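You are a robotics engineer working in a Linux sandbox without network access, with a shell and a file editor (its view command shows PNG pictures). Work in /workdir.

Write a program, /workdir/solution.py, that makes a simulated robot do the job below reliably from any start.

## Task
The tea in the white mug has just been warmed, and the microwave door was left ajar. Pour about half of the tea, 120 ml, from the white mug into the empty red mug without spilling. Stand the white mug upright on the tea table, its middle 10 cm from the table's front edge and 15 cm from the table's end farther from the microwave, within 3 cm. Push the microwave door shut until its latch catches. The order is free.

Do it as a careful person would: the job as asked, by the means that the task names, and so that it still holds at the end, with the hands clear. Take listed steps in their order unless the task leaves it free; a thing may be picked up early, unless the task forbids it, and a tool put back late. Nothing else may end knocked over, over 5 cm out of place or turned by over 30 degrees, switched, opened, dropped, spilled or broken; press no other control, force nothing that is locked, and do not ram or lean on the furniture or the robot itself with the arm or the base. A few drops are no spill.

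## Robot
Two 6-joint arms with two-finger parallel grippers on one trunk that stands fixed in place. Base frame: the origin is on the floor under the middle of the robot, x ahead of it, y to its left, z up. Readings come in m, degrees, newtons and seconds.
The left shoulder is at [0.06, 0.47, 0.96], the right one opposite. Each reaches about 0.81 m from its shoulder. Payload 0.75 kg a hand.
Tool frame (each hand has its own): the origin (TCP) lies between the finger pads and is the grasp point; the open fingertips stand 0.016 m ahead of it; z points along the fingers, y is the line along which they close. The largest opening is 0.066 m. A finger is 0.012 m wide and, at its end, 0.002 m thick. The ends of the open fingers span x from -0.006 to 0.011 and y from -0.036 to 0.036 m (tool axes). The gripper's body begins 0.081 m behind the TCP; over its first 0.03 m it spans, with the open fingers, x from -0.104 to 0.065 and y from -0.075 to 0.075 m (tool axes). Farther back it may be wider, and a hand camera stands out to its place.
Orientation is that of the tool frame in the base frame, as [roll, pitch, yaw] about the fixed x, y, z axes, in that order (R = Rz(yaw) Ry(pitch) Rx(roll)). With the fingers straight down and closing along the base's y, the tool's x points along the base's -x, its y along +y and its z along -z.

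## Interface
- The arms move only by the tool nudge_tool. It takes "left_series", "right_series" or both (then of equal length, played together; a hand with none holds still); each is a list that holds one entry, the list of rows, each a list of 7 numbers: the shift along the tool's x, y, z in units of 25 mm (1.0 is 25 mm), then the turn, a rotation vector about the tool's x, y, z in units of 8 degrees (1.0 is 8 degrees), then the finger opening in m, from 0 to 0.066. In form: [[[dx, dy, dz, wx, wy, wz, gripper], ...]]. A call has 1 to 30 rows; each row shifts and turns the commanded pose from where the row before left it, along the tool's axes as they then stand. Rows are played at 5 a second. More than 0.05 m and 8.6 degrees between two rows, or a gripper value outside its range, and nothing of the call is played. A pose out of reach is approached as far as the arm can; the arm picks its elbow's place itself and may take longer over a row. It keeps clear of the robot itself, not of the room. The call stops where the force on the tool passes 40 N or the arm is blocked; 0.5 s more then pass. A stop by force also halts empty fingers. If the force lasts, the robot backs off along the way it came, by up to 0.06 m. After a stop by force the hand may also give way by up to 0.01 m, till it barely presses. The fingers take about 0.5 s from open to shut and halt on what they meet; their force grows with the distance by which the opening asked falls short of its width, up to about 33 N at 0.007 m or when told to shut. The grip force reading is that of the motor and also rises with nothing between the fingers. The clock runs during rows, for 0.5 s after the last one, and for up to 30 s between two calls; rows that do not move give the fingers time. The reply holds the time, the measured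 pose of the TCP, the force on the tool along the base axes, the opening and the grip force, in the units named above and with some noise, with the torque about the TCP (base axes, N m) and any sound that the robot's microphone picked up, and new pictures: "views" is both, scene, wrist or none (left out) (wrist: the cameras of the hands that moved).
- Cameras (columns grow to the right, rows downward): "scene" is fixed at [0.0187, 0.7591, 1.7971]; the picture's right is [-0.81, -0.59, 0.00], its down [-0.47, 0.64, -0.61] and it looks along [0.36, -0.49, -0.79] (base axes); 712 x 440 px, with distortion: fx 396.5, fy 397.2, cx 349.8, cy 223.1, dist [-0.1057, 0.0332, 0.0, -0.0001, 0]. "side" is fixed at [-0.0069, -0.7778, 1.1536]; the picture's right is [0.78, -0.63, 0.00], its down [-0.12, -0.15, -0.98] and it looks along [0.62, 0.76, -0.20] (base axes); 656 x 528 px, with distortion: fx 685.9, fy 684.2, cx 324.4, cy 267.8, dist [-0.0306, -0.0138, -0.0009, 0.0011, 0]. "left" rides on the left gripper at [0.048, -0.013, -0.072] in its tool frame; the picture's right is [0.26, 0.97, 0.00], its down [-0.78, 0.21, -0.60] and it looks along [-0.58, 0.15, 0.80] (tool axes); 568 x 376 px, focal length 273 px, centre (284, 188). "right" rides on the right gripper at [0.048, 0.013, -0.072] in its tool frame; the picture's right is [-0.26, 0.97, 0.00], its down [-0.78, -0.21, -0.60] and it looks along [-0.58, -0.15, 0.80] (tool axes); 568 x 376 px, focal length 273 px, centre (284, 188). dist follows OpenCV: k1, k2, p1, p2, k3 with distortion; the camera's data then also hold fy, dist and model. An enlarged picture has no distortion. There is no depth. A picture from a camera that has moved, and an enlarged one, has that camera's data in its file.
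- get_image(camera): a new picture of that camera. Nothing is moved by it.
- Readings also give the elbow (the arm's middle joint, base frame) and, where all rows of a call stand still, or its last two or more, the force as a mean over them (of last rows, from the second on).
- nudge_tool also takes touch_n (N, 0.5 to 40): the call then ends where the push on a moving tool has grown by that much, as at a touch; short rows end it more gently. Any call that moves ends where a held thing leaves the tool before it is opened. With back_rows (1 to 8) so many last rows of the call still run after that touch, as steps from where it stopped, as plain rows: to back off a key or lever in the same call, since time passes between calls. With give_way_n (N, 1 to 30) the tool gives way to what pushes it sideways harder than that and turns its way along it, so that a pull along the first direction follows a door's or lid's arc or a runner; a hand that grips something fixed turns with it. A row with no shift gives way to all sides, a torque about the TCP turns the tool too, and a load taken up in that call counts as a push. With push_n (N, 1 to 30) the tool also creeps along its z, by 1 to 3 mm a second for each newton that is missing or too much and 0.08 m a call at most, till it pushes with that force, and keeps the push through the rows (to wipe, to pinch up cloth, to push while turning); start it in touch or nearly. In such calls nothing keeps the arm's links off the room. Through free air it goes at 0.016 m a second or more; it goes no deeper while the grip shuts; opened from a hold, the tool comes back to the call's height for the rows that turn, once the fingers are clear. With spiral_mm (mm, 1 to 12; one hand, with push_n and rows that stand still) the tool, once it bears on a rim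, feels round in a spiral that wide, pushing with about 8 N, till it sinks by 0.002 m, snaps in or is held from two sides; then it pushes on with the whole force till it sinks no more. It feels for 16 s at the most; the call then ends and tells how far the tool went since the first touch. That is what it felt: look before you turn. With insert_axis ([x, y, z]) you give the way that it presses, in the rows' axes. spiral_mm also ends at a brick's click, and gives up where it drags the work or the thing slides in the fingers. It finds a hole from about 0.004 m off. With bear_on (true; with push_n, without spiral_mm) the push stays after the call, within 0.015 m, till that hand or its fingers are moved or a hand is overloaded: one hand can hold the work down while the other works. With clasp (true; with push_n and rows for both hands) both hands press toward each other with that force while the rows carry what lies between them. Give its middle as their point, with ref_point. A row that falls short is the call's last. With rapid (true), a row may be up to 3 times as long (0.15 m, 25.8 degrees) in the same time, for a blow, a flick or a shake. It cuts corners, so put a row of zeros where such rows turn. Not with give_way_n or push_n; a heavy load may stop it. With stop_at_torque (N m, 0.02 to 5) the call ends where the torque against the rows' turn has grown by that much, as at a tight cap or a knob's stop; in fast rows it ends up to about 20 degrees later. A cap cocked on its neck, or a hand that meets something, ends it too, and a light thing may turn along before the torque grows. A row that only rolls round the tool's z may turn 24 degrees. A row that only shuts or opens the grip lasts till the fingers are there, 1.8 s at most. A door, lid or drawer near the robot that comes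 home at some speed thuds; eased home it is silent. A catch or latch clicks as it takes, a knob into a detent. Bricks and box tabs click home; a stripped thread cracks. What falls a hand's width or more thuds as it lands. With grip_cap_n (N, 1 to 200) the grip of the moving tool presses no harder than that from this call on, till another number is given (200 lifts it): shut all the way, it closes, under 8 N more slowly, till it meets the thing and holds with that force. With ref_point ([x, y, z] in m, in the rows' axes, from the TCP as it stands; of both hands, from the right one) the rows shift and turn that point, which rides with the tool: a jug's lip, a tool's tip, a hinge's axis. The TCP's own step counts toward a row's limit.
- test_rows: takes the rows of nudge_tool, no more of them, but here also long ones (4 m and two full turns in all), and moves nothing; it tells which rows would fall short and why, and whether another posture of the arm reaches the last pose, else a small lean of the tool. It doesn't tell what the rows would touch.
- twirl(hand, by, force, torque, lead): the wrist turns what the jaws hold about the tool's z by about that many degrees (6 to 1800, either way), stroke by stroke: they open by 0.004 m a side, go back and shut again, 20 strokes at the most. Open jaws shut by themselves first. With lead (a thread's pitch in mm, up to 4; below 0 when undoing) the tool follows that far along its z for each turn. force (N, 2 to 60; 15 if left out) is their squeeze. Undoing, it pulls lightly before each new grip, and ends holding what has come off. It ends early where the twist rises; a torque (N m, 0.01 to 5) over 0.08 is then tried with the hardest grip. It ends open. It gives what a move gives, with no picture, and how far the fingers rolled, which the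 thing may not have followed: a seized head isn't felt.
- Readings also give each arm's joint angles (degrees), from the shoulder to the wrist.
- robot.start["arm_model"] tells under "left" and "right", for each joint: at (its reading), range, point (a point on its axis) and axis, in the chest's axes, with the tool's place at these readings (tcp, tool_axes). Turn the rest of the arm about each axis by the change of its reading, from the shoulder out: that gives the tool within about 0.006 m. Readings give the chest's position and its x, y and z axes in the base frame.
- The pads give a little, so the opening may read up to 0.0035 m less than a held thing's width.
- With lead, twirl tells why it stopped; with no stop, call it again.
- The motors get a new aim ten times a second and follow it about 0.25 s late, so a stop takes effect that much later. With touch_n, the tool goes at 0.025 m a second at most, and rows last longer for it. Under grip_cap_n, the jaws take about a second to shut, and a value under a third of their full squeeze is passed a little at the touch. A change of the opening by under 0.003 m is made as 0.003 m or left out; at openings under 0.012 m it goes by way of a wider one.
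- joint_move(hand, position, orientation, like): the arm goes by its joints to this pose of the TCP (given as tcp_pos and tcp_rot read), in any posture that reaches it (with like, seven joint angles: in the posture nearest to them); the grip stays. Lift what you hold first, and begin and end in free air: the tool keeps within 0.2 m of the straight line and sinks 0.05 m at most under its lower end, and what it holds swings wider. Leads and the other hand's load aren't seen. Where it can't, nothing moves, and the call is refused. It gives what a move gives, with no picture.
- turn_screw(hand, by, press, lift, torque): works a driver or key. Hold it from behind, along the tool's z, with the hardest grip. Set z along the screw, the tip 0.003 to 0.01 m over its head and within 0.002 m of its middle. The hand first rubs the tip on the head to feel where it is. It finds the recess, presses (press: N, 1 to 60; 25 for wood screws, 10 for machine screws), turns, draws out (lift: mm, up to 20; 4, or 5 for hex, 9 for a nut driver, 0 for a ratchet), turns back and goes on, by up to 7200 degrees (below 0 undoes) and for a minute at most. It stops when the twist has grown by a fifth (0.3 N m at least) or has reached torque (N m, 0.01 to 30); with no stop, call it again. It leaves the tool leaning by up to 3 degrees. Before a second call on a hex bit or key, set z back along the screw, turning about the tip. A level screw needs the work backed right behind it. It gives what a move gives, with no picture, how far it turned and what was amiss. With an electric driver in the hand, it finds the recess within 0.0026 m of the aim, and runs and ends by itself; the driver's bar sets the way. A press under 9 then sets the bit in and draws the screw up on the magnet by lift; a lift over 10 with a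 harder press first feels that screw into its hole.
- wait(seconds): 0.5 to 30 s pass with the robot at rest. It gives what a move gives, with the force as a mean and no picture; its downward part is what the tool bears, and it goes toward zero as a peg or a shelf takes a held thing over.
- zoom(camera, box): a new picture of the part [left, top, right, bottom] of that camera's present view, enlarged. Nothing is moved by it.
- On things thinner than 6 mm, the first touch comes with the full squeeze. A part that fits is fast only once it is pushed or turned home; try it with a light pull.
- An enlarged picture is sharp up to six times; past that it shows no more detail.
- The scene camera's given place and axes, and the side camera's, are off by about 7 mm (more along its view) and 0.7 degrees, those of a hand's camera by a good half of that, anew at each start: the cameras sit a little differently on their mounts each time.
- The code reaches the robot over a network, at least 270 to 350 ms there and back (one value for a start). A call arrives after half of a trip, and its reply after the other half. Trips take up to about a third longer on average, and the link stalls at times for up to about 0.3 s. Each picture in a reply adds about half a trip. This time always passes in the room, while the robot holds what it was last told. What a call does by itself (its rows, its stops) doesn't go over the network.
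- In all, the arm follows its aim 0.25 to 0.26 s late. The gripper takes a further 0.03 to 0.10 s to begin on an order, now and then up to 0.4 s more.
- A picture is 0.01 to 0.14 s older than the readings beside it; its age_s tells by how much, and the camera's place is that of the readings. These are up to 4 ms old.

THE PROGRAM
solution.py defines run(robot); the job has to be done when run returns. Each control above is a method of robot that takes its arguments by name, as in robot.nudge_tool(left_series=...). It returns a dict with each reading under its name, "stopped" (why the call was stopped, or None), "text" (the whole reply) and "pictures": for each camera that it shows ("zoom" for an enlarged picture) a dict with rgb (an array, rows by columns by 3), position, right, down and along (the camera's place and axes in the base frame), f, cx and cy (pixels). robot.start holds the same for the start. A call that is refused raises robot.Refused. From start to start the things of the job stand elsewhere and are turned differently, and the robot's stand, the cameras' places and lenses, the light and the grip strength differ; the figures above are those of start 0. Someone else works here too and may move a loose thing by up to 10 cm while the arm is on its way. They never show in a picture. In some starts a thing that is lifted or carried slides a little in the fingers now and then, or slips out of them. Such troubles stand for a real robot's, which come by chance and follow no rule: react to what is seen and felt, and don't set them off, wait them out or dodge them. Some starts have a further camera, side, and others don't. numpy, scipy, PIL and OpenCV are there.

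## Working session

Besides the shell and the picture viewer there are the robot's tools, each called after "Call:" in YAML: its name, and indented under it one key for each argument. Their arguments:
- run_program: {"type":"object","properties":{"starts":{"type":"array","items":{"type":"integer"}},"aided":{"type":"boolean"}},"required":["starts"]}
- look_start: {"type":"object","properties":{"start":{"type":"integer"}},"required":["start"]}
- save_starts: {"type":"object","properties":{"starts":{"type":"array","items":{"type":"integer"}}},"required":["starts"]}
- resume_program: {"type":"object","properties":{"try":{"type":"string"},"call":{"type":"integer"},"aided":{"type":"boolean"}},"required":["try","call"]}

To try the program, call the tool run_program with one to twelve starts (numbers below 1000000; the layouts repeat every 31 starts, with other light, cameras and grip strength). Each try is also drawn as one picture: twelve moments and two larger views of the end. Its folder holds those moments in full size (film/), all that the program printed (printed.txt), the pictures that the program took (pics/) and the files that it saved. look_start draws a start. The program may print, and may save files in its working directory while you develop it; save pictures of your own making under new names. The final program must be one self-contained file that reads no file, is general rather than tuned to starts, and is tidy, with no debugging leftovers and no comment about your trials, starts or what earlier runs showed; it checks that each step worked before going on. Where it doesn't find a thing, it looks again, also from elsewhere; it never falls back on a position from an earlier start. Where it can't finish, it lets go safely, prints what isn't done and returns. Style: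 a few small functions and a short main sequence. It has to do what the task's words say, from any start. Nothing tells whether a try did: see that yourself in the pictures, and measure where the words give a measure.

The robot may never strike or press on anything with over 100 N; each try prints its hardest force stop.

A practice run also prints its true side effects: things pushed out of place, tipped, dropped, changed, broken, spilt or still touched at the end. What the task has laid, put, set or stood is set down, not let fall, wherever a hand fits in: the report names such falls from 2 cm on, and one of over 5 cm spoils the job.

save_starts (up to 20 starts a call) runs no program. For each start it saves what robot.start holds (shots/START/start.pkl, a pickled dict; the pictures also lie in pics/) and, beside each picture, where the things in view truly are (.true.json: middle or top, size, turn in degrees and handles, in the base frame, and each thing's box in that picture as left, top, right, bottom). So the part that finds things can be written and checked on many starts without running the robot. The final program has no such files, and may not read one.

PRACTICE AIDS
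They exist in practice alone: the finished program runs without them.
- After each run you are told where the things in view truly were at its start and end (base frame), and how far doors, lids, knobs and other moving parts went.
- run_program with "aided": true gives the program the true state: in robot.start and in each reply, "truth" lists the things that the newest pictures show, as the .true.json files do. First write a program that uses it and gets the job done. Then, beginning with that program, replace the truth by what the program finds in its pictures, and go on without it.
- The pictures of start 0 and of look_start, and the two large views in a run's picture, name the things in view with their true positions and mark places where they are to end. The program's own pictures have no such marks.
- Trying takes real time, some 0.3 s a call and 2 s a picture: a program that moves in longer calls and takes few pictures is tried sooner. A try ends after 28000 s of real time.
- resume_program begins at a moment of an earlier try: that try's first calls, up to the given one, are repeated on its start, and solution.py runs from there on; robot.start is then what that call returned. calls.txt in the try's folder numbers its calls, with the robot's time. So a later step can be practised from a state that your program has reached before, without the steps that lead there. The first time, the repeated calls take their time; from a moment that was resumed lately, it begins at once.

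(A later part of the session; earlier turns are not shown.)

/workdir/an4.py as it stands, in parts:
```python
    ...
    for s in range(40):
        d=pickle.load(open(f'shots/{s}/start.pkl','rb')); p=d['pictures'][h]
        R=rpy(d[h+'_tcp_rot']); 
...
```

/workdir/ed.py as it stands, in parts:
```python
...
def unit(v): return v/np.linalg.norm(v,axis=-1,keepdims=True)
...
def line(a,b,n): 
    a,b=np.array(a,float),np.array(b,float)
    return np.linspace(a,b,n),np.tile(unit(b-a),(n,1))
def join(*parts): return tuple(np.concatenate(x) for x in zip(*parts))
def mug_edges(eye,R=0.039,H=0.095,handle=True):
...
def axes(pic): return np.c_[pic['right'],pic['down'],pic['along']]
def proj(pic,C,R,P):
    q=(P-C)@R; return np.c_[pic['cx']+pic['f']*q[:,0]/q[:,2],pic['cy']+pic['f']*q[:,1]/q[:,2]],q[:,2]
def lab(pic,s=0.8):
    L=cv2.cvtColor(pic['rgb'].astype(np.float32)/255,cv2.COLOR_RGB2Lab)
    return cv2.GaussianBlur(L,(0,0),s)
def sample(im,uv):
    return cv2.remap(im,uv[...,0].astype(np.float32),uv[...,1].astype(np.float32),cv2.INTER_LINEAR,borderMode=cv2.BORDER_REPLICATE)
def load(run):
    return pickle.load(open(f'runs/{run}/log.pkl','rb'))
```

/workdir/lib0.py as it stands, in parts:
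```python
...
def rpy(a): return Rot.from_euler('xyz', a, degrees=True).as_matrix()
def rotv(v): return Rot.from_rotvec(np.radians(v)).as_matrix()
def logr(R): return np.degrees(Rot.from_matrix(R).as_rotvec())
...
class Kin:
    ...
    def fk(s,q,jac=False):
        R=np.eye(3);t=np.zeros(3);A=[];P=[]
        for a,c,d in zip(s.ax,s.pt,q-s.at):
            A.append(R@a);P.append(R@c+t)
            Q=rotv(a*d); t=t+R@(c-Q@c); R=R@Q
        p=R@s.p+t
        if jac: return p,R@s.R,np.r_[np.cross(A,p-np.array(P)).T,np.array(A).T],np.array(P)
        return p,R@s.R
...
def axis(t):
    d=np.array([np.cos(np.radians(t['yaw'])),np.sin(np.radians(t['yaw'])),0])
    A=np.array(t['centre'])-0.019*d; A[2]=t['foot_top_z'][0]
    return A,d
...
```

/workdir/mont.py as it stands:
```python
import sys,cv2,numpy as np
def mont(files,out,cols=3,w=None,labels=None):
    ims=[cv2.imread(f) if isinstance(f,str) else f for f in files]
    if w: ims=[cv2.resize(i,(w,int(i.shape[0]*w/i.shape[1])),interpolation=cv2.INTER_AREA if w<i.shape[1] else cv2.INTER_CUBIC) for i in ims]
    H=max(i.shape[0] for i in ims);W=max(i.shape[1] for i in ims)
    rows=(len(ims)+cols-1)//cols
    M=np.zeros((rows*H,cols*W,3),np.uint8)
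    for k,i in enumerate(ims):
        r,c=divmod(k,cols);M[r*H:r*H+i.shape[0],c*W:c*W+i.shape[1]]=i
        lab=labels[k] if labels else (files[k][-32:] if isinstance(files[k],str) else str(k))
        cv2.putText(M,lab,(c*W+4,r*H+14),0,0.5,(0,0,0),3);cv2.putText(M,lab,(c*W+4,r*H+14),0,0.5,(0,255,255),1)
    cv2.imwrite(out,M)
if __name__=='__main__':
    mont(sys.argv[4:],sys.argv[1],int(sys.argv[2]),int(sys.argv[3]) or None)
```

View /workdir/v/a.png

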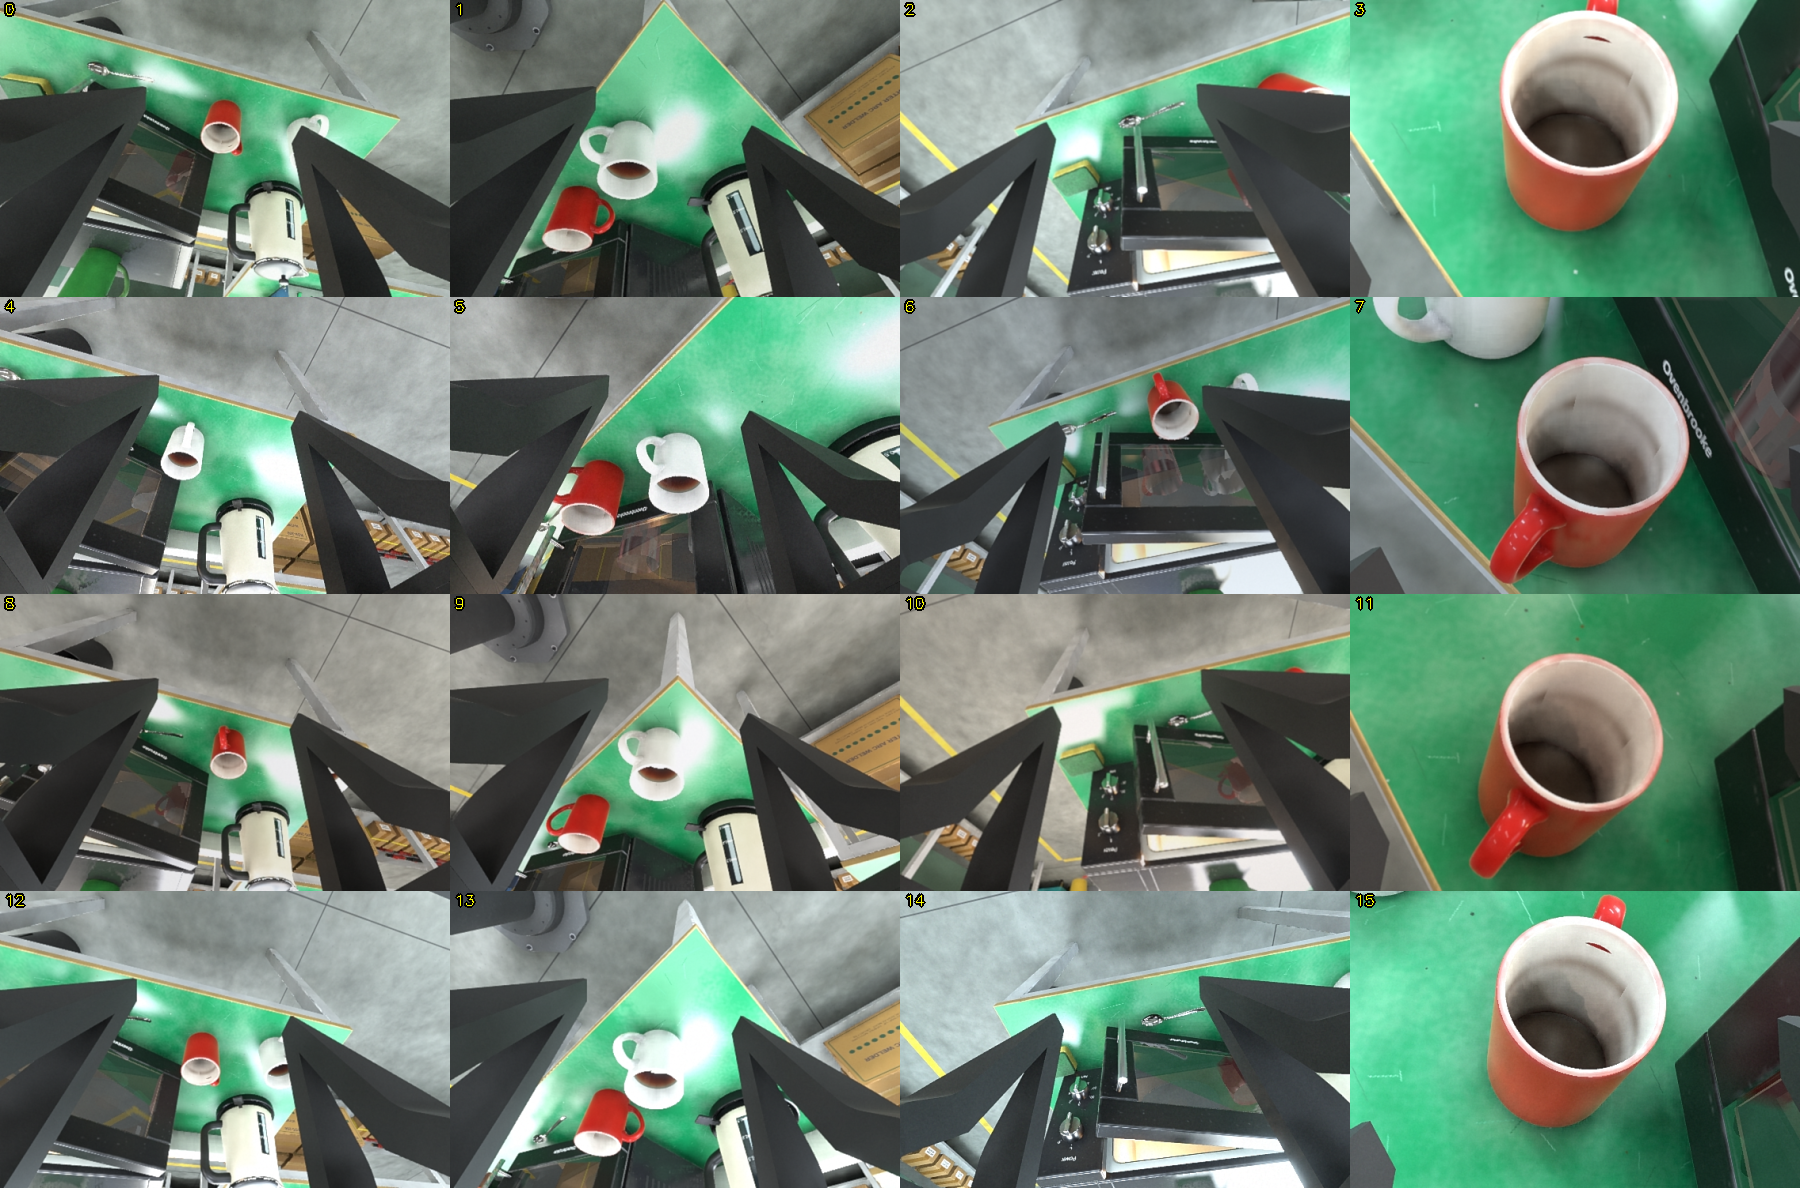

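```bash
cd /workdir; cat > t2.py <<'EOF'
from ed import *
from mont import mont
import sys
def scene_pts(tr,C):
    ms=[t for t in tr if t['name']=='mug'][:2]; tb=[t for t in tr if t['name']=='tea table'][0]
    fx=tb['top'][0]-0.11; ye=tb['top'][1]+0.45
    parts=[line([fx,ye,.78],[fx,ye-.9,.78],120),line([fx,ye,.78],[fx+.4,ye,.78],50),line([fx,ye-.9,.78],[fx+.3,ye-.9,.78],40)]
    for m in ms:
        A,d=axis(m); Q=rotv([0,0,m['yaw']]); P,T=mug_edges((C-A)@Q); parts.append((P@Q.T+A,T@Q.T))
    return join(*parts)
def fingers(pic,hand):
    H,W=pic['rgb'].shape[:2]; m=np.zeros((H,W),np.uint8)
    for poly in ([(0,115),(205,100),(208,135),(30,376),(0,376)],[(362,165),(385,142),(568,240),(568,376),(420,376)]):
        p=np.array(poly); 
        if hand=='right': p[:,0]=568-p[:,0]
        cv2.fillPoly(m,[p],1)
    return cv2.dilate(m,np.ones((15,15)))>0
def fit(pic,hand,tcp,Rt,tr):
    L=lab(pic); C0,R0=pic['position'],axes(pic); mask=fingers(pic,hand)
    def cam(x): Q=Rt@rotv(x[:3])@Rt.T; return tcp+Q@(C0-tcp)+Rt@x[3:]/1000,Q@R0
    P,T=scene_pts(tr,C0)
    def uvn(x):
        C,R=cam(x); uv,z=proj(pic,C,R,P); t=unit(proj(pic,C,R,P+T*1e-4)[0]-uv)
        ok=(z>0.03)&(uv[:,0]>3)&(uv[:,0]<564)&(uv[:,1]>3)&(uv[:,1]<372)
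        ok[ok]&=~mask[uv[ok,1].astype(int),uv[ok,0].astype(int)]
        return uv,t[:,::-1]*[1,-1],ok
    Lw=L*[0.6,1.5,1.0]; Lw=Lw.astype(np.float32)
    def score(x,im,h):
        uv,n,ok=uvn(x); g=np.linalg.norm(sample(im,(uv+n*h)[None])[0]-sample(im,(uv-n*h)[None])[0],axis=1)
        return np.minimum(g,25)[ok].sum()
    rng=np.random.default_rng(0); best=[]
    for rep in range(2):
        mu=np.zeros(6); cov=np.diag(np.array([2,2,3.5,3,3,3.])**2)
        for it in range(14):
            h=max(1.2,5*0.8**it); im=cv2.GaussianBlur(Lw,(0,0),h*0.5)
            X=rng.multivariate_normal(mu,cov,150); s=np.array([score(x,im,h) for x in X]); E=X[np.argsort(-s)[:15]]
            cov=0.3*cov+0.7*(E-mu).T@(E-mu)/15; mu=E.mean(0)
        best.append((score(mu,im,h),mu))
    x=max(best,key=lambda b:b[0])[1]; sig=np.array([3,3,5,5,5,5.])
    for it,w in enumerate([4,3,3,2,2,2]):
        P,T=scene_pts(tr,cam(x)[0]); uv,n,ok=uvn(x); s=np.arange(-w,w+.01,.25)
        G=uv[:,None]+s[None,:,None]*n[:,None]
        g=np.linalg.norm(sample(Lw,G+n[:,None]*.7)-sample(Lw,G-n[:,None]*.7),axis=2)
        k=g.argmax(1); r=s[k]; W=ok*(k>0)*(k<len(s)-1)*np.minimum(g.max(1)/6,1)/(1+(r/(w/3))**2)
        J=np.array([((uvn(x+e*.01)[0]-uv)*n).sum(1)/.01 for e in np.eye(6)]).T
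        Hs=J.T@(J*W[:,None])+np.diag(1/sig**2); x=x+np.linalg.solve(Hs,J.T@(W*r)-x/sig**2)
    uv,n,ok=uvn(x); im=cv2.resize(pic['rgb'][:,:,::-1],None,fx=2,fy=2)
    for u in uv[ok]: cv2.circle(im,tuple(np.round(u*2+.5).astype(int)),1,(255,0,255),-1)
    return x,np.sqrt(np.diag(np.linalg.inv(Hs))),W.sum()/max(1,ok.sum()),im
if __name__=='__main__':
  for s in map(int,sys.argv[1:]):
    st,log=load(f'007_start{s}'); ims=[]
    for n,tag,kw,r,cmd in log:
        for h in('left','right'):
            if h in r.get('pictures',{}) and tag not in('pre','r1','corner'):
                x,sd,q,im=fit(r['pictures'][h],h,np.array(r[h+'_tcp_pos']),rpy(r[h+'_tcp_rot']),st['truth'])
                print(s,h,tag,x.round(1),sd.round(1),round(q,2),np.round(r[h+'_joint angles'])); ims.append(im)
    mont(ims,f'v/fit{s}.png',3,640)
EOF
(python t2.py 0 2 5 > v/o1.txt &  python t2.py 9 18 > v/o2.txt; wait); cat v/o1.txt v/o2.txt
```

```text
0 left s [ 0.  -0.   5.  -4.1 -7.   4.4] [0.1 0.2 0.1 1.4 0.9 0.9] 0.65 [ 56.  36.   0.  19.  -1. 126.  55.]
0 left s [ 0.2 -0.2  5.3 -4.4 -0.1  0.5] [0.4 0.4 0.1 1.9 3.5 1.9] 0.85 [ 19. -12.   0.  88.  -1. 105.  19.]
0 left over [-0.9 -0.6  5.1  0.  -1.2  3.7] [0.2 0.1 0.1 0.4 0.6 0.5] 0.49 [ 16.  11.   0.  85.  -1.  84. -44.]
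0 left over [-1.1 -0.1  5.   1.8 -2.2 -0.2] [0.2 0.1 0.1 0.4 0.5 0.5] 0.55 [ 15.  11.   0.  95.  13.  68. -64.]
0 right r2 [ 2.6  5.  -2.2 -8.6 -5.1  4.5] [0.5 0.4 0.2 1.9 4.6 1.6] 0.83 [ 47.  18.   0.  53.   0. 108.  47.]
0 right r3 [  1.6   4.9  -0.9  -3.5 -13.9  13.7] [0.1 0.2 0.1 0.8 0.9 0.3] 0.68 [ 54.   0.   0.  97. -18.  59.  40.]
9 left s [ 0.9  0.3 -0.6  4.  -5.7 -4.7] [0.2 0.4 0.1 2.6 1.8 2.1] 0.64 [ 56.  35.   0.  19.   0. 125.  56.]
9 left s [ 0.9 -1.4 -0.5  7.5 -3.3  0.8] [0.2 0.4 0.1 2.6 1.6 1.9] 0.67 [ 18. -13.   0.  89.   0. 105.  18.]
9 left over [-0.2 -0.4 -1.2  1.  -2.  -3. ] [0.3 0.1 0.1 0.6 1.  0.7] 0.52 [-12.   8.   0.  90.   1.  83. -72.]
9 left over [-0.5 -0.1 -1.1  1.7 -1.5 -3.6] [0.2 0.1 0.1 0.3 0.6 0.4] 0.62 [-13.   8.   0.  98.  16.  75. -93.]
9 right r2 [ 0.2 -2.8 -1.7 -2.3 -0.4  1.4] [0.4 0.6 0.2 2.9 4.3 2.9] 0.73 [ 46.  18.   0.  54.   0. 108.  47.]
9 right r3 [-0.  -2.6 -3.2 -3.1  4.  -4.7] [0.1 0.3 0.1 1.6 1.1 0.7] 0.74 [ 54.   0.   0.  98. -19.  59.  40.]Traceback (most recent call last):
  File "/workdir/t2.py", line 56, in <module>
    x,sd,q,im=fit(r['pictures'][h],h,np.array(r[h+'_tcp_pos']),rpy(r[h+'_tcp_rot']),st['truth'])
                                              ~^^^^^^^^^^^^^^
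KeyError: 'right_tcp_pos'
Traceback (most recent call last):
  File "/workdir/t2.py", line 56, in <module>
    x,sd,q,im=fit(r['pictures'][h],h,np.array(r[h+'_tcp_pos']),rpy(r[h+'_tcp_rot']),st['truth'])
                                              ~^^^^^^^^^^^^^^
KeyError: 'right_tcp_pos'
```

View /workdir/v/fit2.png

```text
The path /workdir/v/fit2.png does not exist. Please provide a valid path.
```

```bash
cd /workdir; python - <<'EOF'
import re
s=open('t2.py').read()
s=s.replace("    for n,tag,kw,r,cmd in log:\n        for h in","    last=st\n    for n,tag,kw,r,cmd in log:\n        last=r if 'left_tcp_pos' in r else last\n        for h in").replace("np.array(r[h+'_tcp_pos']),rpy(r[h+'_tcp_rot'])","np.array(last[h+'_tcp_pos']),rpy(last[h+'_tcp_rot'])").replace("np.round(r[h+'_joint angles'])","np.round(last[h+'_joint angles'])")
open('t2.py','w').write(s)
EOF
export OMP_NUM_THREADS=1; (python t2.py 0 2 5 > v/o1.txt &  python t2.py 9 18 > v/o2.txt; wait); cat v/o1.txt v/o2.txt
```

```text
0 left s [ 0.  -0.   5.  -4.1 -7.   4.4] [0.1 0.2 0.1 1.4 0.9 0.9] 0.65 [ 56.  36.   0.  19.  -1. 126.  55.]
0 left s [ 0.2 -0.2  5.3 -4.4 -0.1  0.5] [0.4 0.4 0.1 1.9 3.5 1.9] 0.85 [ 19. -12.   0.  88.  -1. 105.  19.]
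0 left over [-0.9 -0.6  5.1  0.  -1.2  3.7] [0.2 0.1 0.1 0.4 0.6 0.5] 0.49 [ 16.  11.   0.  85.  -1.  84. -44.]
0 left over [-1.1 -0.1  5.   1.8 -2.2 -0.2] [0.2 0.1 0.1 0.4 0.5 0.5] 0.55 [ 15.  11.   0.  95.  13.  68. -64.]
0 right r2 [ 2.6  5.  -2.2 -8.6 -5.1  4.5] [0.5 0.4 0.2 1.9 4.6 1.6] 0.83 [ 47.  18.   0.  53.   0. 108.  47.]
0 right r3 [  1.6   4.9  -0.9  -3.5 -13.9  13.7] [0.1 0.2 0.1 0.8 0.9 0.3] 0.68 [ 54.   0.   0.  97. -18.  59.  40.]
0 right  [  2.9  -3.2  -0.1 -20.1   6.   14.7] [0.2 0.2 0.2 0.9 0.9 0.7] 0.65 [ 54.  11.   0.  91.  -6.  30. 156.]
2 left s [ -0.5  -4.   -1.  -11.4  12.5   3.1] [0.3 0.4 0.1 2.7 2.  1.7] 0.38 [ 55.  37.   0.  18.  -1. 126.  54.]
2 left s [-0.3 -4.8  1.8 -4.9 -7.4 -1.8] [0.2 0.4 0.1 2.3 1.5 2.1] 0.84 [ 18. -12.   0.  88.  -1. 105.  18.]
2 left over [-4.7 -2.1  2.3 -1.8  4.3  5.9] [0.3 0.1 0.1 0.5 1.  0.5] 0.51 [  6.   8.   0.  89.  -1.  83. -53.]
2 left over [-5.4 -0.3  2.3  0.6  1.8  5.3] [0.2 0.1 0.1 0.3 0.5 0.3] 0.55 [  5.   8.   0.  98.  14.  69. -74.]
2 right r2 [ 0.3  3.   4.6 -2.   0.4  3.4] [0.4 0.6 0.2 3.2 3.9 3. ] 0.91 [ 47.  18.   0.  53.   0. 108.  47.]
2 right r3 [ -0.4   3.4   7.    0.5 -10.4   6. ] [0.1 0.3 0.1 1.7 1.2 0.6] 0.62 [ 54.   0.   0.  98. -18.  59.  40.]
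2 right  [  2.6  -2.    7.9 -12.5  10.    6.9] [0.2 0.1 0.1 0.7 0.8 0.8] 0.69 [ 51.  21.   0.  76.  -3.  34. 154.]
5 left s [ 0.3 -1.6 -1.3  6.4 -1.3  0.3] [0.2 0.4 0.1 1.9 1.4 1.8] 0.74 [ 60.  42.   0.  13.   0. 125.  60.]
5 left s [-0.5 -1.2 -0.7  0.2 -1.8  0.4] [0.4 0.7 0.2 4.7 3.  4.8] 0.92 [ 27. -14.   0.  96.   1.  99.  27.]
5 left over [-1.6 -0.6 -2.1  2.8 -4.2 -2.7] [0.2 0.1 0.1 0.5 0.8 0.6] 0.52 [ 41.  29.   0.  62.   0.  88. -18.]
5 left over [-1.   0.7 -1.2 -0.4 -3.  -7. ] [0.2 0.1 0.1 0.4 0.5 0.5] 0.51 [ 42.  29.   0.  73.   9.  67. -36.]
5 right r2 [ 0.2  1.5  4.2 -5.8  5.5 -3.8] [0.3 0.3 0.1 2.  1.5 1.2] 0.72 [ 47.  18.   0.  53.   0. 109.  47.]
5 right r3 [-0.5 -0.3  5.   5.3  2.6  0.1] [0.1 0.3 0.1 1.2 0.5 0.7] 0.53 [ 54.   1.   0.  97. -19.  59.  40.]
5 right  [ 1.7 -0.6  5.6  7.1  5.   2.9] [0.2 0.1 0.1 0.5 0.8 0.6] 0.6 [ 42.  -7.   0. 114.  -6.  26. 158.]
9 left s [ 0.9  0.3 -0.6  4.  -5.7 -4.7] [0.2 0.4 0.1 2.6 1.8 2.1] 0.64 [ 56.  35.   0.  19.   0. 125.  56.]
9 left s [ 0.9 -1.4 -0.5  7.5 -3.3  0.8] [0.2 0.4 0.1 2.6 1.6 1.9] 0.67 [ 18. -13.   0.  89.   0. 105.  18.]
9 left over [-0.2 -0.4 -1.2  1.  -2.  -3. ] [0.3 0.1 0.1 0.6 1.  0.7] 0.52 [-12.   8.   0.  90.   1.  83. -72.]
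9 left over [-0.5 -0.1 -1.1  1.7 -1.5 -3.6] [0.2 0.1 0.1 0.3 0.6 0.4] 0.62 [-13.   8.   0.  98.  16.  75. -93.]
9 right r2 [ 0.2 -2.8 -1.7 -2.3 -0.4  1.4] [0.4 0.6 0.2 2.9 4.3 2.9] 0.73 [ 46.  18.   0.  54.   0. 108.  47.]
9 right r3 [-0.  -2.6 -3.2 -3.1  4.  -4.7] [0.1 0.3 0.1 1.6 1.1 0.7] 0.74 [ 54.   0.   0.  98. -19.  59.  40.]
9 right  [ 0.4 -0.7 -1.7  4.3  2.5  3.2] [0.2 0.1 0.2 0.8 1.  0.8] 0.66 [ 53.  42.   0.  40.  -3.  49. 153.]
18 left s [-4.2  3.1 -1.4 -3.8 10.  12.6] [0.2 0.3 0.1 1.8 1.4 1.5] 0.63 [ 58.  36.   0.  19.  -0. 123.  58.]
18 left s [-1.5  2.2 -1.1 -1.8  4.   0.6] [0.3 0.6 0.1 3.3 2.  2.6] 0.81 [ 22. -14.   0.  92.   0. 103.  22.]
18 left over [ 1.7  1.7 -1.   4.   7.6  4.2] [0.2 0.1 0.1 0.5 0.9 0.6] 0.5 [  6.   5.   0.  94.   1.  80. -53.]
18 left over [ 1.9  1.1 -1.3  3.6  4.8  4.8] [0.2 0.1 0.1 0.3 0.5 0.4] 0.52 [  6.   5.   0. 104.  16.  67. -75.]
18 right r2 [-17.4   2.   -9.9   7.2  -0.4  -9.9] [0.2 0.7 0.2 3.8 2.  2.1] 0.6 [ 46.  18.   0.  52.   1. 109.  46.]
18 right r3 [-0.7  2.9 -1.4  1.4 -3.3  0.1] [0.2 0.4 0.1 2.  2.2 0.8] 0.76 [ 54.   0.   0.  98. -18.  59.  40.]
18 right  [ 2.7 -1.2 -0.4 -7.   8.8  0.5] [0.2 0.1 0.1 0.7 0.8 0.8] 0.67 [ 51.  31.   0.  59.  -3.  41. 153.]
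```

View /workdir/v/fit2.png

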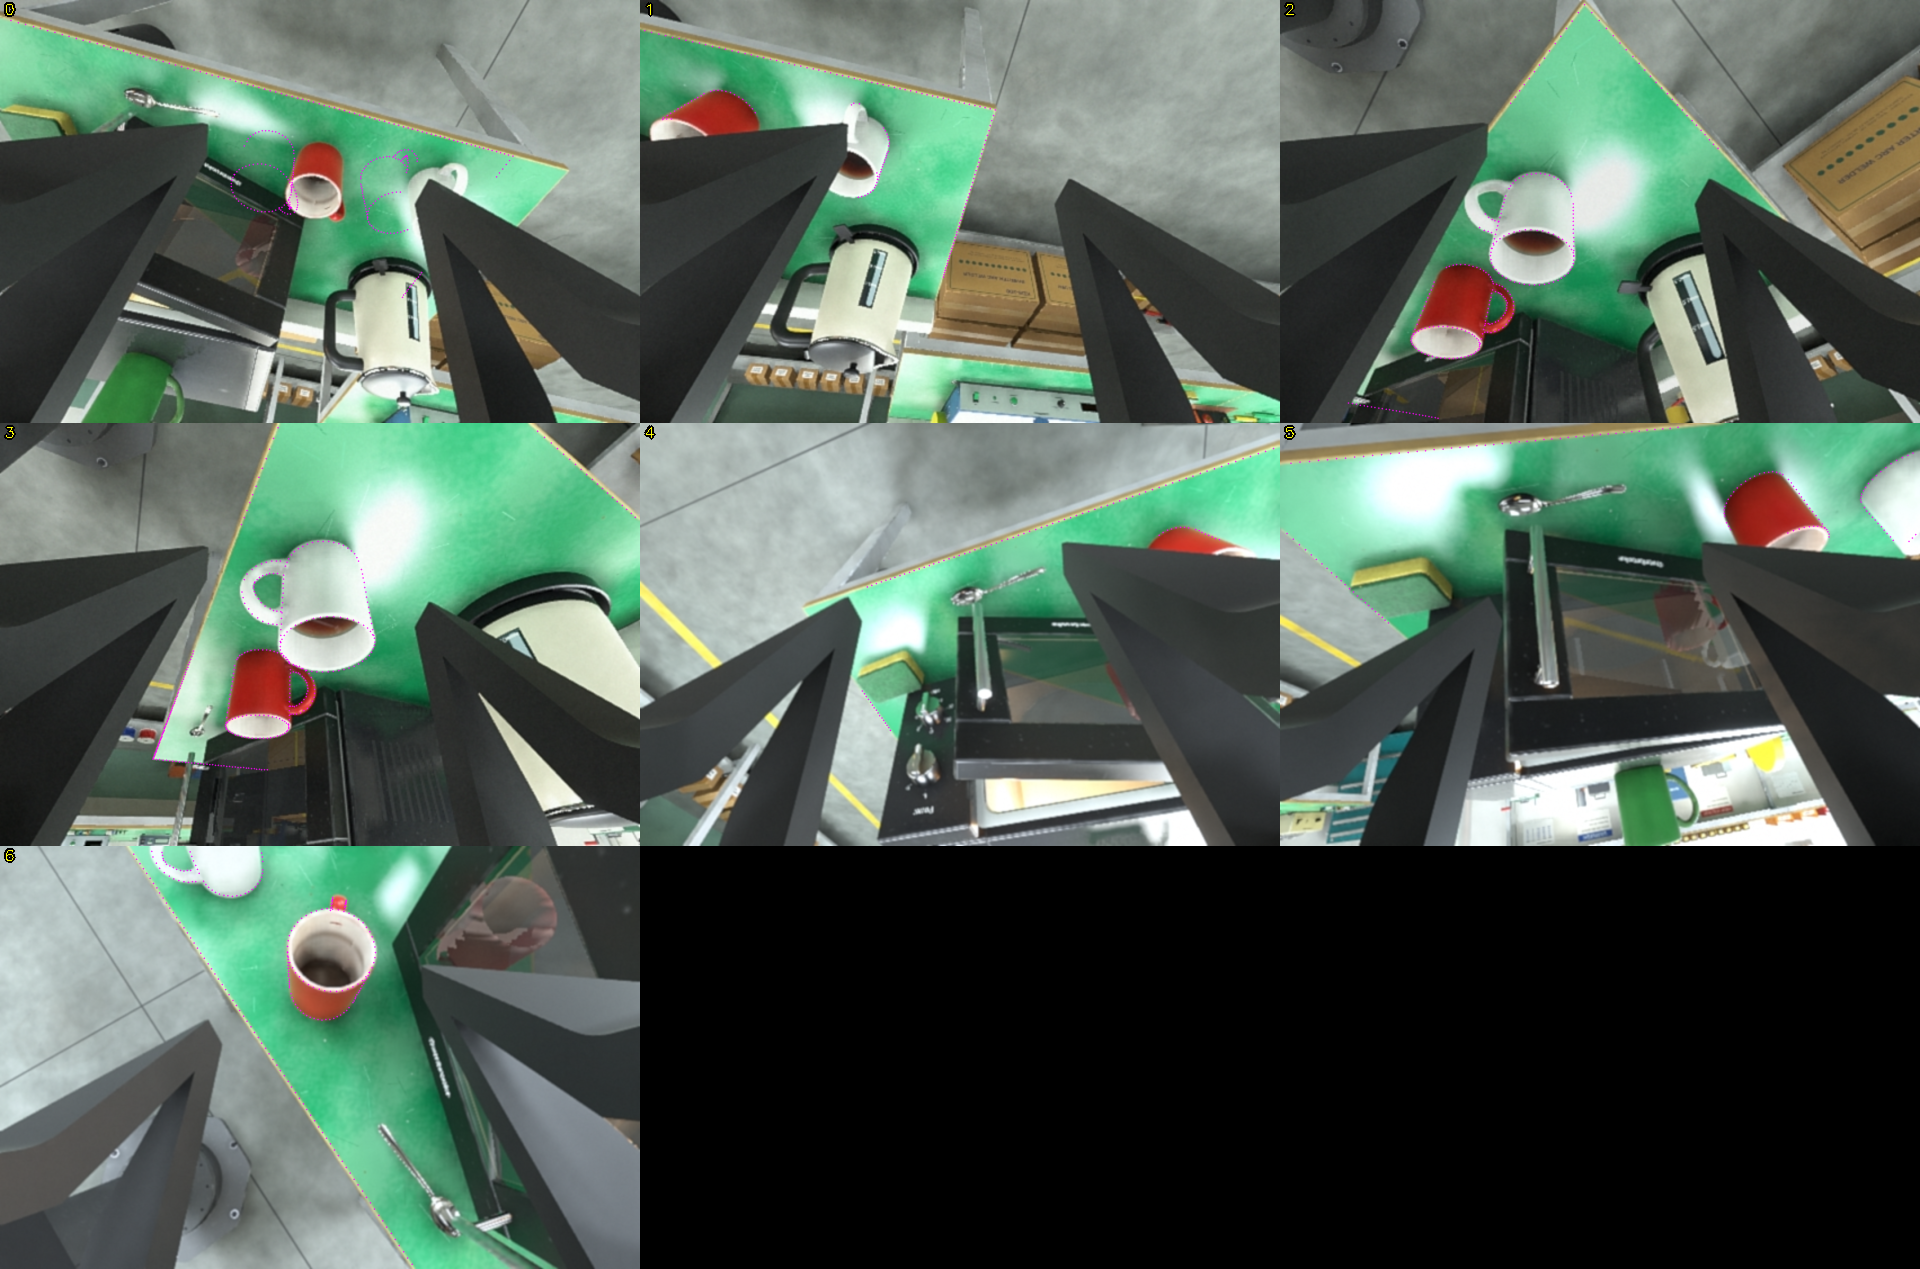

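```bash
cd /workdir; cat > t3.py <<'EOF'
from ed import *
import t2,sys
# refit storing Hessians
src=open('t2.py').read().replace("return x,np.sqrt(np.diag(np.linalg.inv(Hs))),","return x,Hs,").split("if __name__")[0]
exec(src)
out={}
for s in map(int,sys.argv[2:]):
    st,log=load(f'007_start{s}'); last=st
    for n,tag,kw,r,cmd in log:
        last=r if 'left_tcp_pos' in r else last
        for h in('left','right'):
            if h in r.get('pictures',{}):
                x,Hs,q,im=fit(r['pictures'][h],h,np.array(last[h+'_tcp_pos']),rpy(last[h+'_tcp_rot']),st['truth'])
                out.setdefault((s,h),[]).append((tag,x,Hs,q,np.delete(last[h+'_joint angles'],2),cv2.resize(im,None,fx=.5,fy=.5)))
pickle.dump(out,open(sys.argv[1],'wb'))
EOF
export OMP_NUM_THREADS=1; (python t3.py v/f1.pk 0 2 5  &  python t3.py v/f2.pk 9 18; wait)
cat > t4.py <<'EOF'
from ed import *
D={**pickle.load(open('v/f1.pk','rb')),**pickle.load(open('v/f2.pk','rb'))}
for (s,h),V in D.items():
    st,_=load(f'007_start{s}'); K=Kin(st,h)
    Js=[]
    for tag,x,Hs,q,jq,im in V:
        p,R,J,_=K.fk(jq,True)
        A=np.r_[R.T@J[3:],R.T@J[:3]*np.pi/180*1000]
        Js.append(np.c_[A,np.eye(6)])
    sig=np.r_[1.5,1.5,2,3,3,3,.5,.5,.5,3,3,3]; W=np.ones(len(V))
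    Cs=[np.linalg.inv(np.linalg.inv(v[2])+np.diag([.3,.3,.3,1.5,1.5,1.5])**2) for v in V]
    for it in range(10):
        H=np.diag(1/sig**2)+sum(w*J.T@C@J for w,J,C in zip(W,Js,Cs)); b=sum(w*J.T@C@v[1] for w,J,C,v in zip(W,Js,Cs,V))
        z=np.linalg.solve(H,b); chi=np.array([(v[1]-J@z)@C@(v[1]-J@z) for J,C,v in zip(Js,Cs,V)]); W=1/(1+chi/10)
    print(s,h,z.round(1))
    if s in (0,2):
      for v,J,c in zip(V,Js,chi): print('    ',v[0],v[1].round(1),(v[1]-J@z).round(1),round(c),round(v[3],2))
    else: print('   ',chi.round())
EOF
python t4.py
```

```text
0 right [-1.7  2.  -1.7  2.3  3.5 -3.3  0.8  0.3 -0.1 -3.7 -1.2  1.7]
     r1 [ 1.   4.  -2.   3.6  5.8  2.7] [ 0.8 -0.7  0.3  6.1  8.8 -0.8] 8 0.84
     r2 [ 2.6  5.  -2.2 -8.6 -5.1  4.5] [ 0.6  0.5  0.1 -3.2  2.  -4. ] 6 0.83
     r3 [  1.6   4.9  -0.9  -3.5 -13.9  13.7] [-0.8  0.4 -0.1 -3.3 -3.9  1.6] 17 0.68
      [  2.9  -3.2  -0.1 -20.1   6.   14.7] [ 0.6  0.1  0.1 -0.2  1.1  1.3] 4 0.65
0 left [-0.4 -0.2  0.7  0.2 -1.3 -5.4 -0.6  0.1  0.1 -0.3 -4.3  0.3]
     s [ 0.  -0.   5.  -4.1 -7.   4.4] [-0.1  0.1 -0.3  0.3 -1.2  2.3] 3 0.65
     s [ 0.2 -0.2  5.3 -4.4 -0.1  0.5] [ 0.3  0.2  0.1 -1.4  3.9 -2.6] 5 0.85
     corner [  1.6  -1.7   5.5   9.2   7.7 -20.6] [  2.   -1.2   0.5  10.5  10.3 -23.5] 264 0.7
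     over [-0.9 -0.6  5.1  0.  -1.2  3.7] [ 0.  -0.1 -0.1 -0.   0.7  0.8] 1 0.49
     over [-1.1 -0.1  5.   1.8 -2.2 -0.2] [ 0.2  0.2  0.   0.1 -0.3 -2.2] 3 0.55
     pre [-0.8 -1.2  5.  -3.9 -8.9 -0.1] [-0.2 -0.1  0.3 -0.2 -1.3  1.6] 3 0.42
     pre [ -2.   -1.8   6.   -1.2 -11.6   0.7] [-1.3 -0.9  1.3  2.2 -4.3  2.8] 48 0.34
     pre [ -3.4   0.3   5.8  -7.9 -16.5  -2.2] [-2.8  1.2  1.  -4.8 -9.5  0.1] 148 0.4
     pre [  0.8   1.7  -3.2  -5.7  -7.8 -10.8] [ 1.4  2.6 -8.  -2.7 -0.8 -8.4] 613 0.34
2 right [-1.7  0.6 -0.3  3.3  1.4  3.7  0.8 -0.4  0.1 -1.2  1.4  1.6]
     r1 [-0.9  2.   4.7  3.6  7.2  5.8] [ 0.5 -0.4  0.   2.1  4.9  2.6] 6 0.87
     r2 [ 0.3  3.   4.6 -2.   0.4  3.4] [ 0.4 -0.   0.1 -0.9  2.4 -1.3] 2 0.91
     r3 [ -0.4   3.4   7.    0.5 -10.4   6. ] [-0.9  0.7  0.1 -2.9 -5.6 -1.6] 17 0.62
      [  2.6  -2.    7.9 -12.5  10.    6.9] [ 0.5 -0.2  0.3  0.8  1.6  0.8] 3 0.69
2 left [ 0.4 -1.3  1.5 -1.2 -4.2 -1.6 -0.6 -0.5  0.   1.7 -1.3  3.7]
     s [ -0.5  -4.   -1.  -11.4  12.5   3.1] [-2.5 -0.4 -2.4 -7.3 21.5  3.7] 335 0.38
     s [-0.3 -4.8  1.8 -4.9 -7.4 -1.8] [ 0.2 -0.2  0.   0.8 -6.  -6.7] 25 0.84
     corner [-2.3 -5.6  2.4  0.7  4.1  0.6] [-0.3 -1.2  0.1  5.7  3.6 -2.7] 15 0.8
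     over [-4.7 -2.1  2.3 -1.8  4.3  5.9] [-0.1 -0.2  0.1 -0.4 -0.9  3.5] 5 0.51
     over [-5.4 -0.3  2.3  0.6  1.8  5.3] [-0.8  0.1 -0.1 -0.8 -3.5  2.8] 13 0.55
     pre [  8.5  -8.1 -16.1  14.6   2.7  -9.1] [  7.   -3.4 -18.   34.5  14.9 -14.2] 2829 0.36
     pre [-8.9 -1.3  1.9  7.2  3.8  6.2] [-10.3   3.4  -0.2  27.3  15.5   1.9] 1649 0.38
     pre [  3.5 -11.4  24.1  20.3   5.9  16.1] [ 2.2 -6.7 22.  40.5 17.3 12.4] 5958 0.3
     pre [ 2.5 -9.2 23.  24.3 -2.2  2.1] [ 1.2 -4.5 20.9 44.5  9.2 -1.6] 5114 0.32
5 right [-0.4  0.3 -0.5  1.6 -0.1  3.6  0.6 -0.6  0.1  3.3  0.  -0.2]
    [ 2. 19.  3. 11.]
5 left [ 0.3 -0.5  0.6 -0.8 -0.7  1.3 -0.2  0.3 -0.   0.4 -2.7 -3.4]
    [ 9.  3.  2. 16.  6.  4.  3. 65. 12.]
9 right [ 0.8 -0.2  0.4 -1.7 -1.3 -1.2  0.3 -0.7 -0.  -1.   1.  -1.1]
    [ 5.  2.  5. 25.]
9 left [-0.3 -0.4  0.3  0.4 -0.7  0.3  0.   0.  -0.   3.5 -5.3 -1.7]
    [ 5.  4.  6.  9.  7.  1.  3. 10. 13.]
18 right [-1.3  0.1 -0.5  3.4  1.7 -4.1  0.4 -0.3 -0.1 -1.1  1.6  0. ]
    [   1. 2994.    2.    5.]
18 left [-0.   0.8 -0.5 -0.3  1.5  1.  -0.1  0.1 -0.   0.3  6.8  2. ]
    [101.   4.  26.   4.   3.   2.   3. 324. 279.]
```

```bash
cd /workdir; cat >> t4.py <<'EOF'
    q0=np.delete(st[h+'_joint angles'],2); p0,R0=K.fk(q0); p1,R1=K.fk(q0+z[:6]); print('   START',q0,((p1-p0)*1000).round(1),logr(R1@R0.T).round(1))
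EOF
python t4.py | grep -E "START|left|right"
cat > t5.py <<'EOF'
from ed import *
from mont import mont
ims=[]
for h in('left','right'):
    A=np.array([pickle.load(open(f'shots/{s}/start.pkl','rb'))['pictures'][h]['rgb'] for s in range(40)])
    ims.append(np.median(A,0).astype(np.uint8)[:,:,::-1].copy())
    M=[]
    for s in range(40):
        st=pickle.load(open(f'shots/{s}/start.pkl','rb')); p=st['pictures'][h]; R=rpy(st[h+'_tcp_rot'])
        M.append(np.r_[R.T@(p['position']-st[h+'_tcp_pos']),R.T@p['along'],R.T@p['right'],p['f'],p['cx'],p['cy']])
    print(np.mean(M,0),np.std(M,0))
st=pickle.load(open(f'shots/0/start.pkl','rb'))
im=cv2.resize(st['pictures']['left']['rgb'][:,:,::-1],None,fx=3,fy=3,interpolation=cv2.INTER_CUBIC)
im=(255*(im/255.)**0.6).astype(np.uint8)
for u in range(0,568,50): cv2.line(im,(u*3+1,0),(u*3+1,15),(0,255,255)); cv2.putText(im,str(u),(u*3+3,28),0,.5,(0,255,255))
for v in range(0,376,50): cv2.line(im,(0,v*3+1),(15,v*3+1),(0,255,255)); cv2.putText(im,str(v),(18,v*3+5),0,.5,(0,255,255))
cv2.imwrite('v/a.png',im)
EOF
python t5.py
```

```text
0 right [-1.7  2.  -1.7  2.3  3.5 -3.3  0.8  0.3 -0.1 -3.7 -1.2  1.7]
   START [60.2 14.3 67.2  0.  99.2 59.9] [ 2.5 -5.  -5.7] [-1.9  4.   2. ]
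0 left [-0.4 -0.2  0.7  0.2 -1.3 -5.4 -0.6  0.1  0.1 -0.3 -4.3  0.3]
   START [-45.4   2.4  85.7  -0.1  94.  -45.4] [ 0.   2.4 -2.8] [ 0.2 -0.8 -5. ]
2 right [-1.7  0.6 -0.3  3.3  1.4  3.7  0.8 -0.4  0.1 -1.2  1.4  1.6]
   START [ 60.5  17.4  62.7   0.  100.7  60.3] [ 0.4 -3.3 -2.7] [ 0.   3.6 -4.8]
2 left [ 0.4 -1.3  1.5 -1.2 -4.2 -1.6 -0.6 -0.5  0.   1.7 -1.3  3.7]
   START [-43.4   2.4  85.1   0.   94.5 -43.5] [4.  6.  0.6] [ 3.6 -2.1 -2. ]
5 right [-0.4  0.3 -0.5  1.6 -0.1  3.6  0.6 -0.6  0.1  3.3  0.  -0.2]
   START [ 59.6   7.9  67.2  -0.1 105.4  59.6] [-0.8  3.1  0.4] [ 1.   1.2 -3.7]
5 left [ 0.3 -0.5  0.6 -0.8 -0.7  1.3 -0.2  0.3 -0.   0.4 -2.7 -3.4]
   START [ 62.3  31.9  39.3   0.  109.6  62.1] [ 0.2 -0.3  1.7] [-0.2 -1.   1.3]
9 right [ 0.8 -0.2  0.4 -1.7 -1.3 -1.2  0.3 -0.7 -0.  -1.   1.  -1.1]
   START [ 60.6  20.3  53.    0.  107.3  60.5] [ 1.1  3.2 -0.6] [ 0.1 -1.9  1.6]
9 left [-0.3 -0.4  0.3  0.4 -0.7  0.3  0.   0.  -0.   3.5 -5.3 -1.7]
   START [ 49.2   1.1  74.6   0.1 104.9  49.1] [1.  0.1 1.3] [-0.9 -0.3  0.5]
18 right [-1.3  0.1 -0.5  3.4  1.7 -4.1  0.4 -0.3 -0.1 -1.1  1.6  0. ]
   START [60.3 15.4 65.6  0.  99.8 60.1] [-3.5 -2.6  2.2] [0.7 3.5 3.3]
18 left [-0.   0.8 -0.5 -0.3  1.5  1.  -0.1  0.1 -0.   0.3  6.8  2. ]
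   START [ 60.1  14.9  61.9   0.  103.8  59.9] [-0.2  2.4 -3.2] [1.7 0.7 1.1]
[  0.0481  -0.0127  -0.072   -0.5768   0.1528   0.8025   0.256    0.9667  -0.0001 273.3    284.     188.    ] [0.0011 0.0009 0.0003 0.0008 0.0011 0.0005 0.001  0.0003 0.001  0.     0.     0.    ]
[  0.0482   0.0128  -0.0725  -0.5767  -0.1526   0.8026  -0.256    0.9667  -0.0001 273.3    284.     188.    ] [0.0004 0.0004 0.0001 0.0009 0.001  0.0007 0.001  0.0003 0.0009 0.     0.     0.    ]
```

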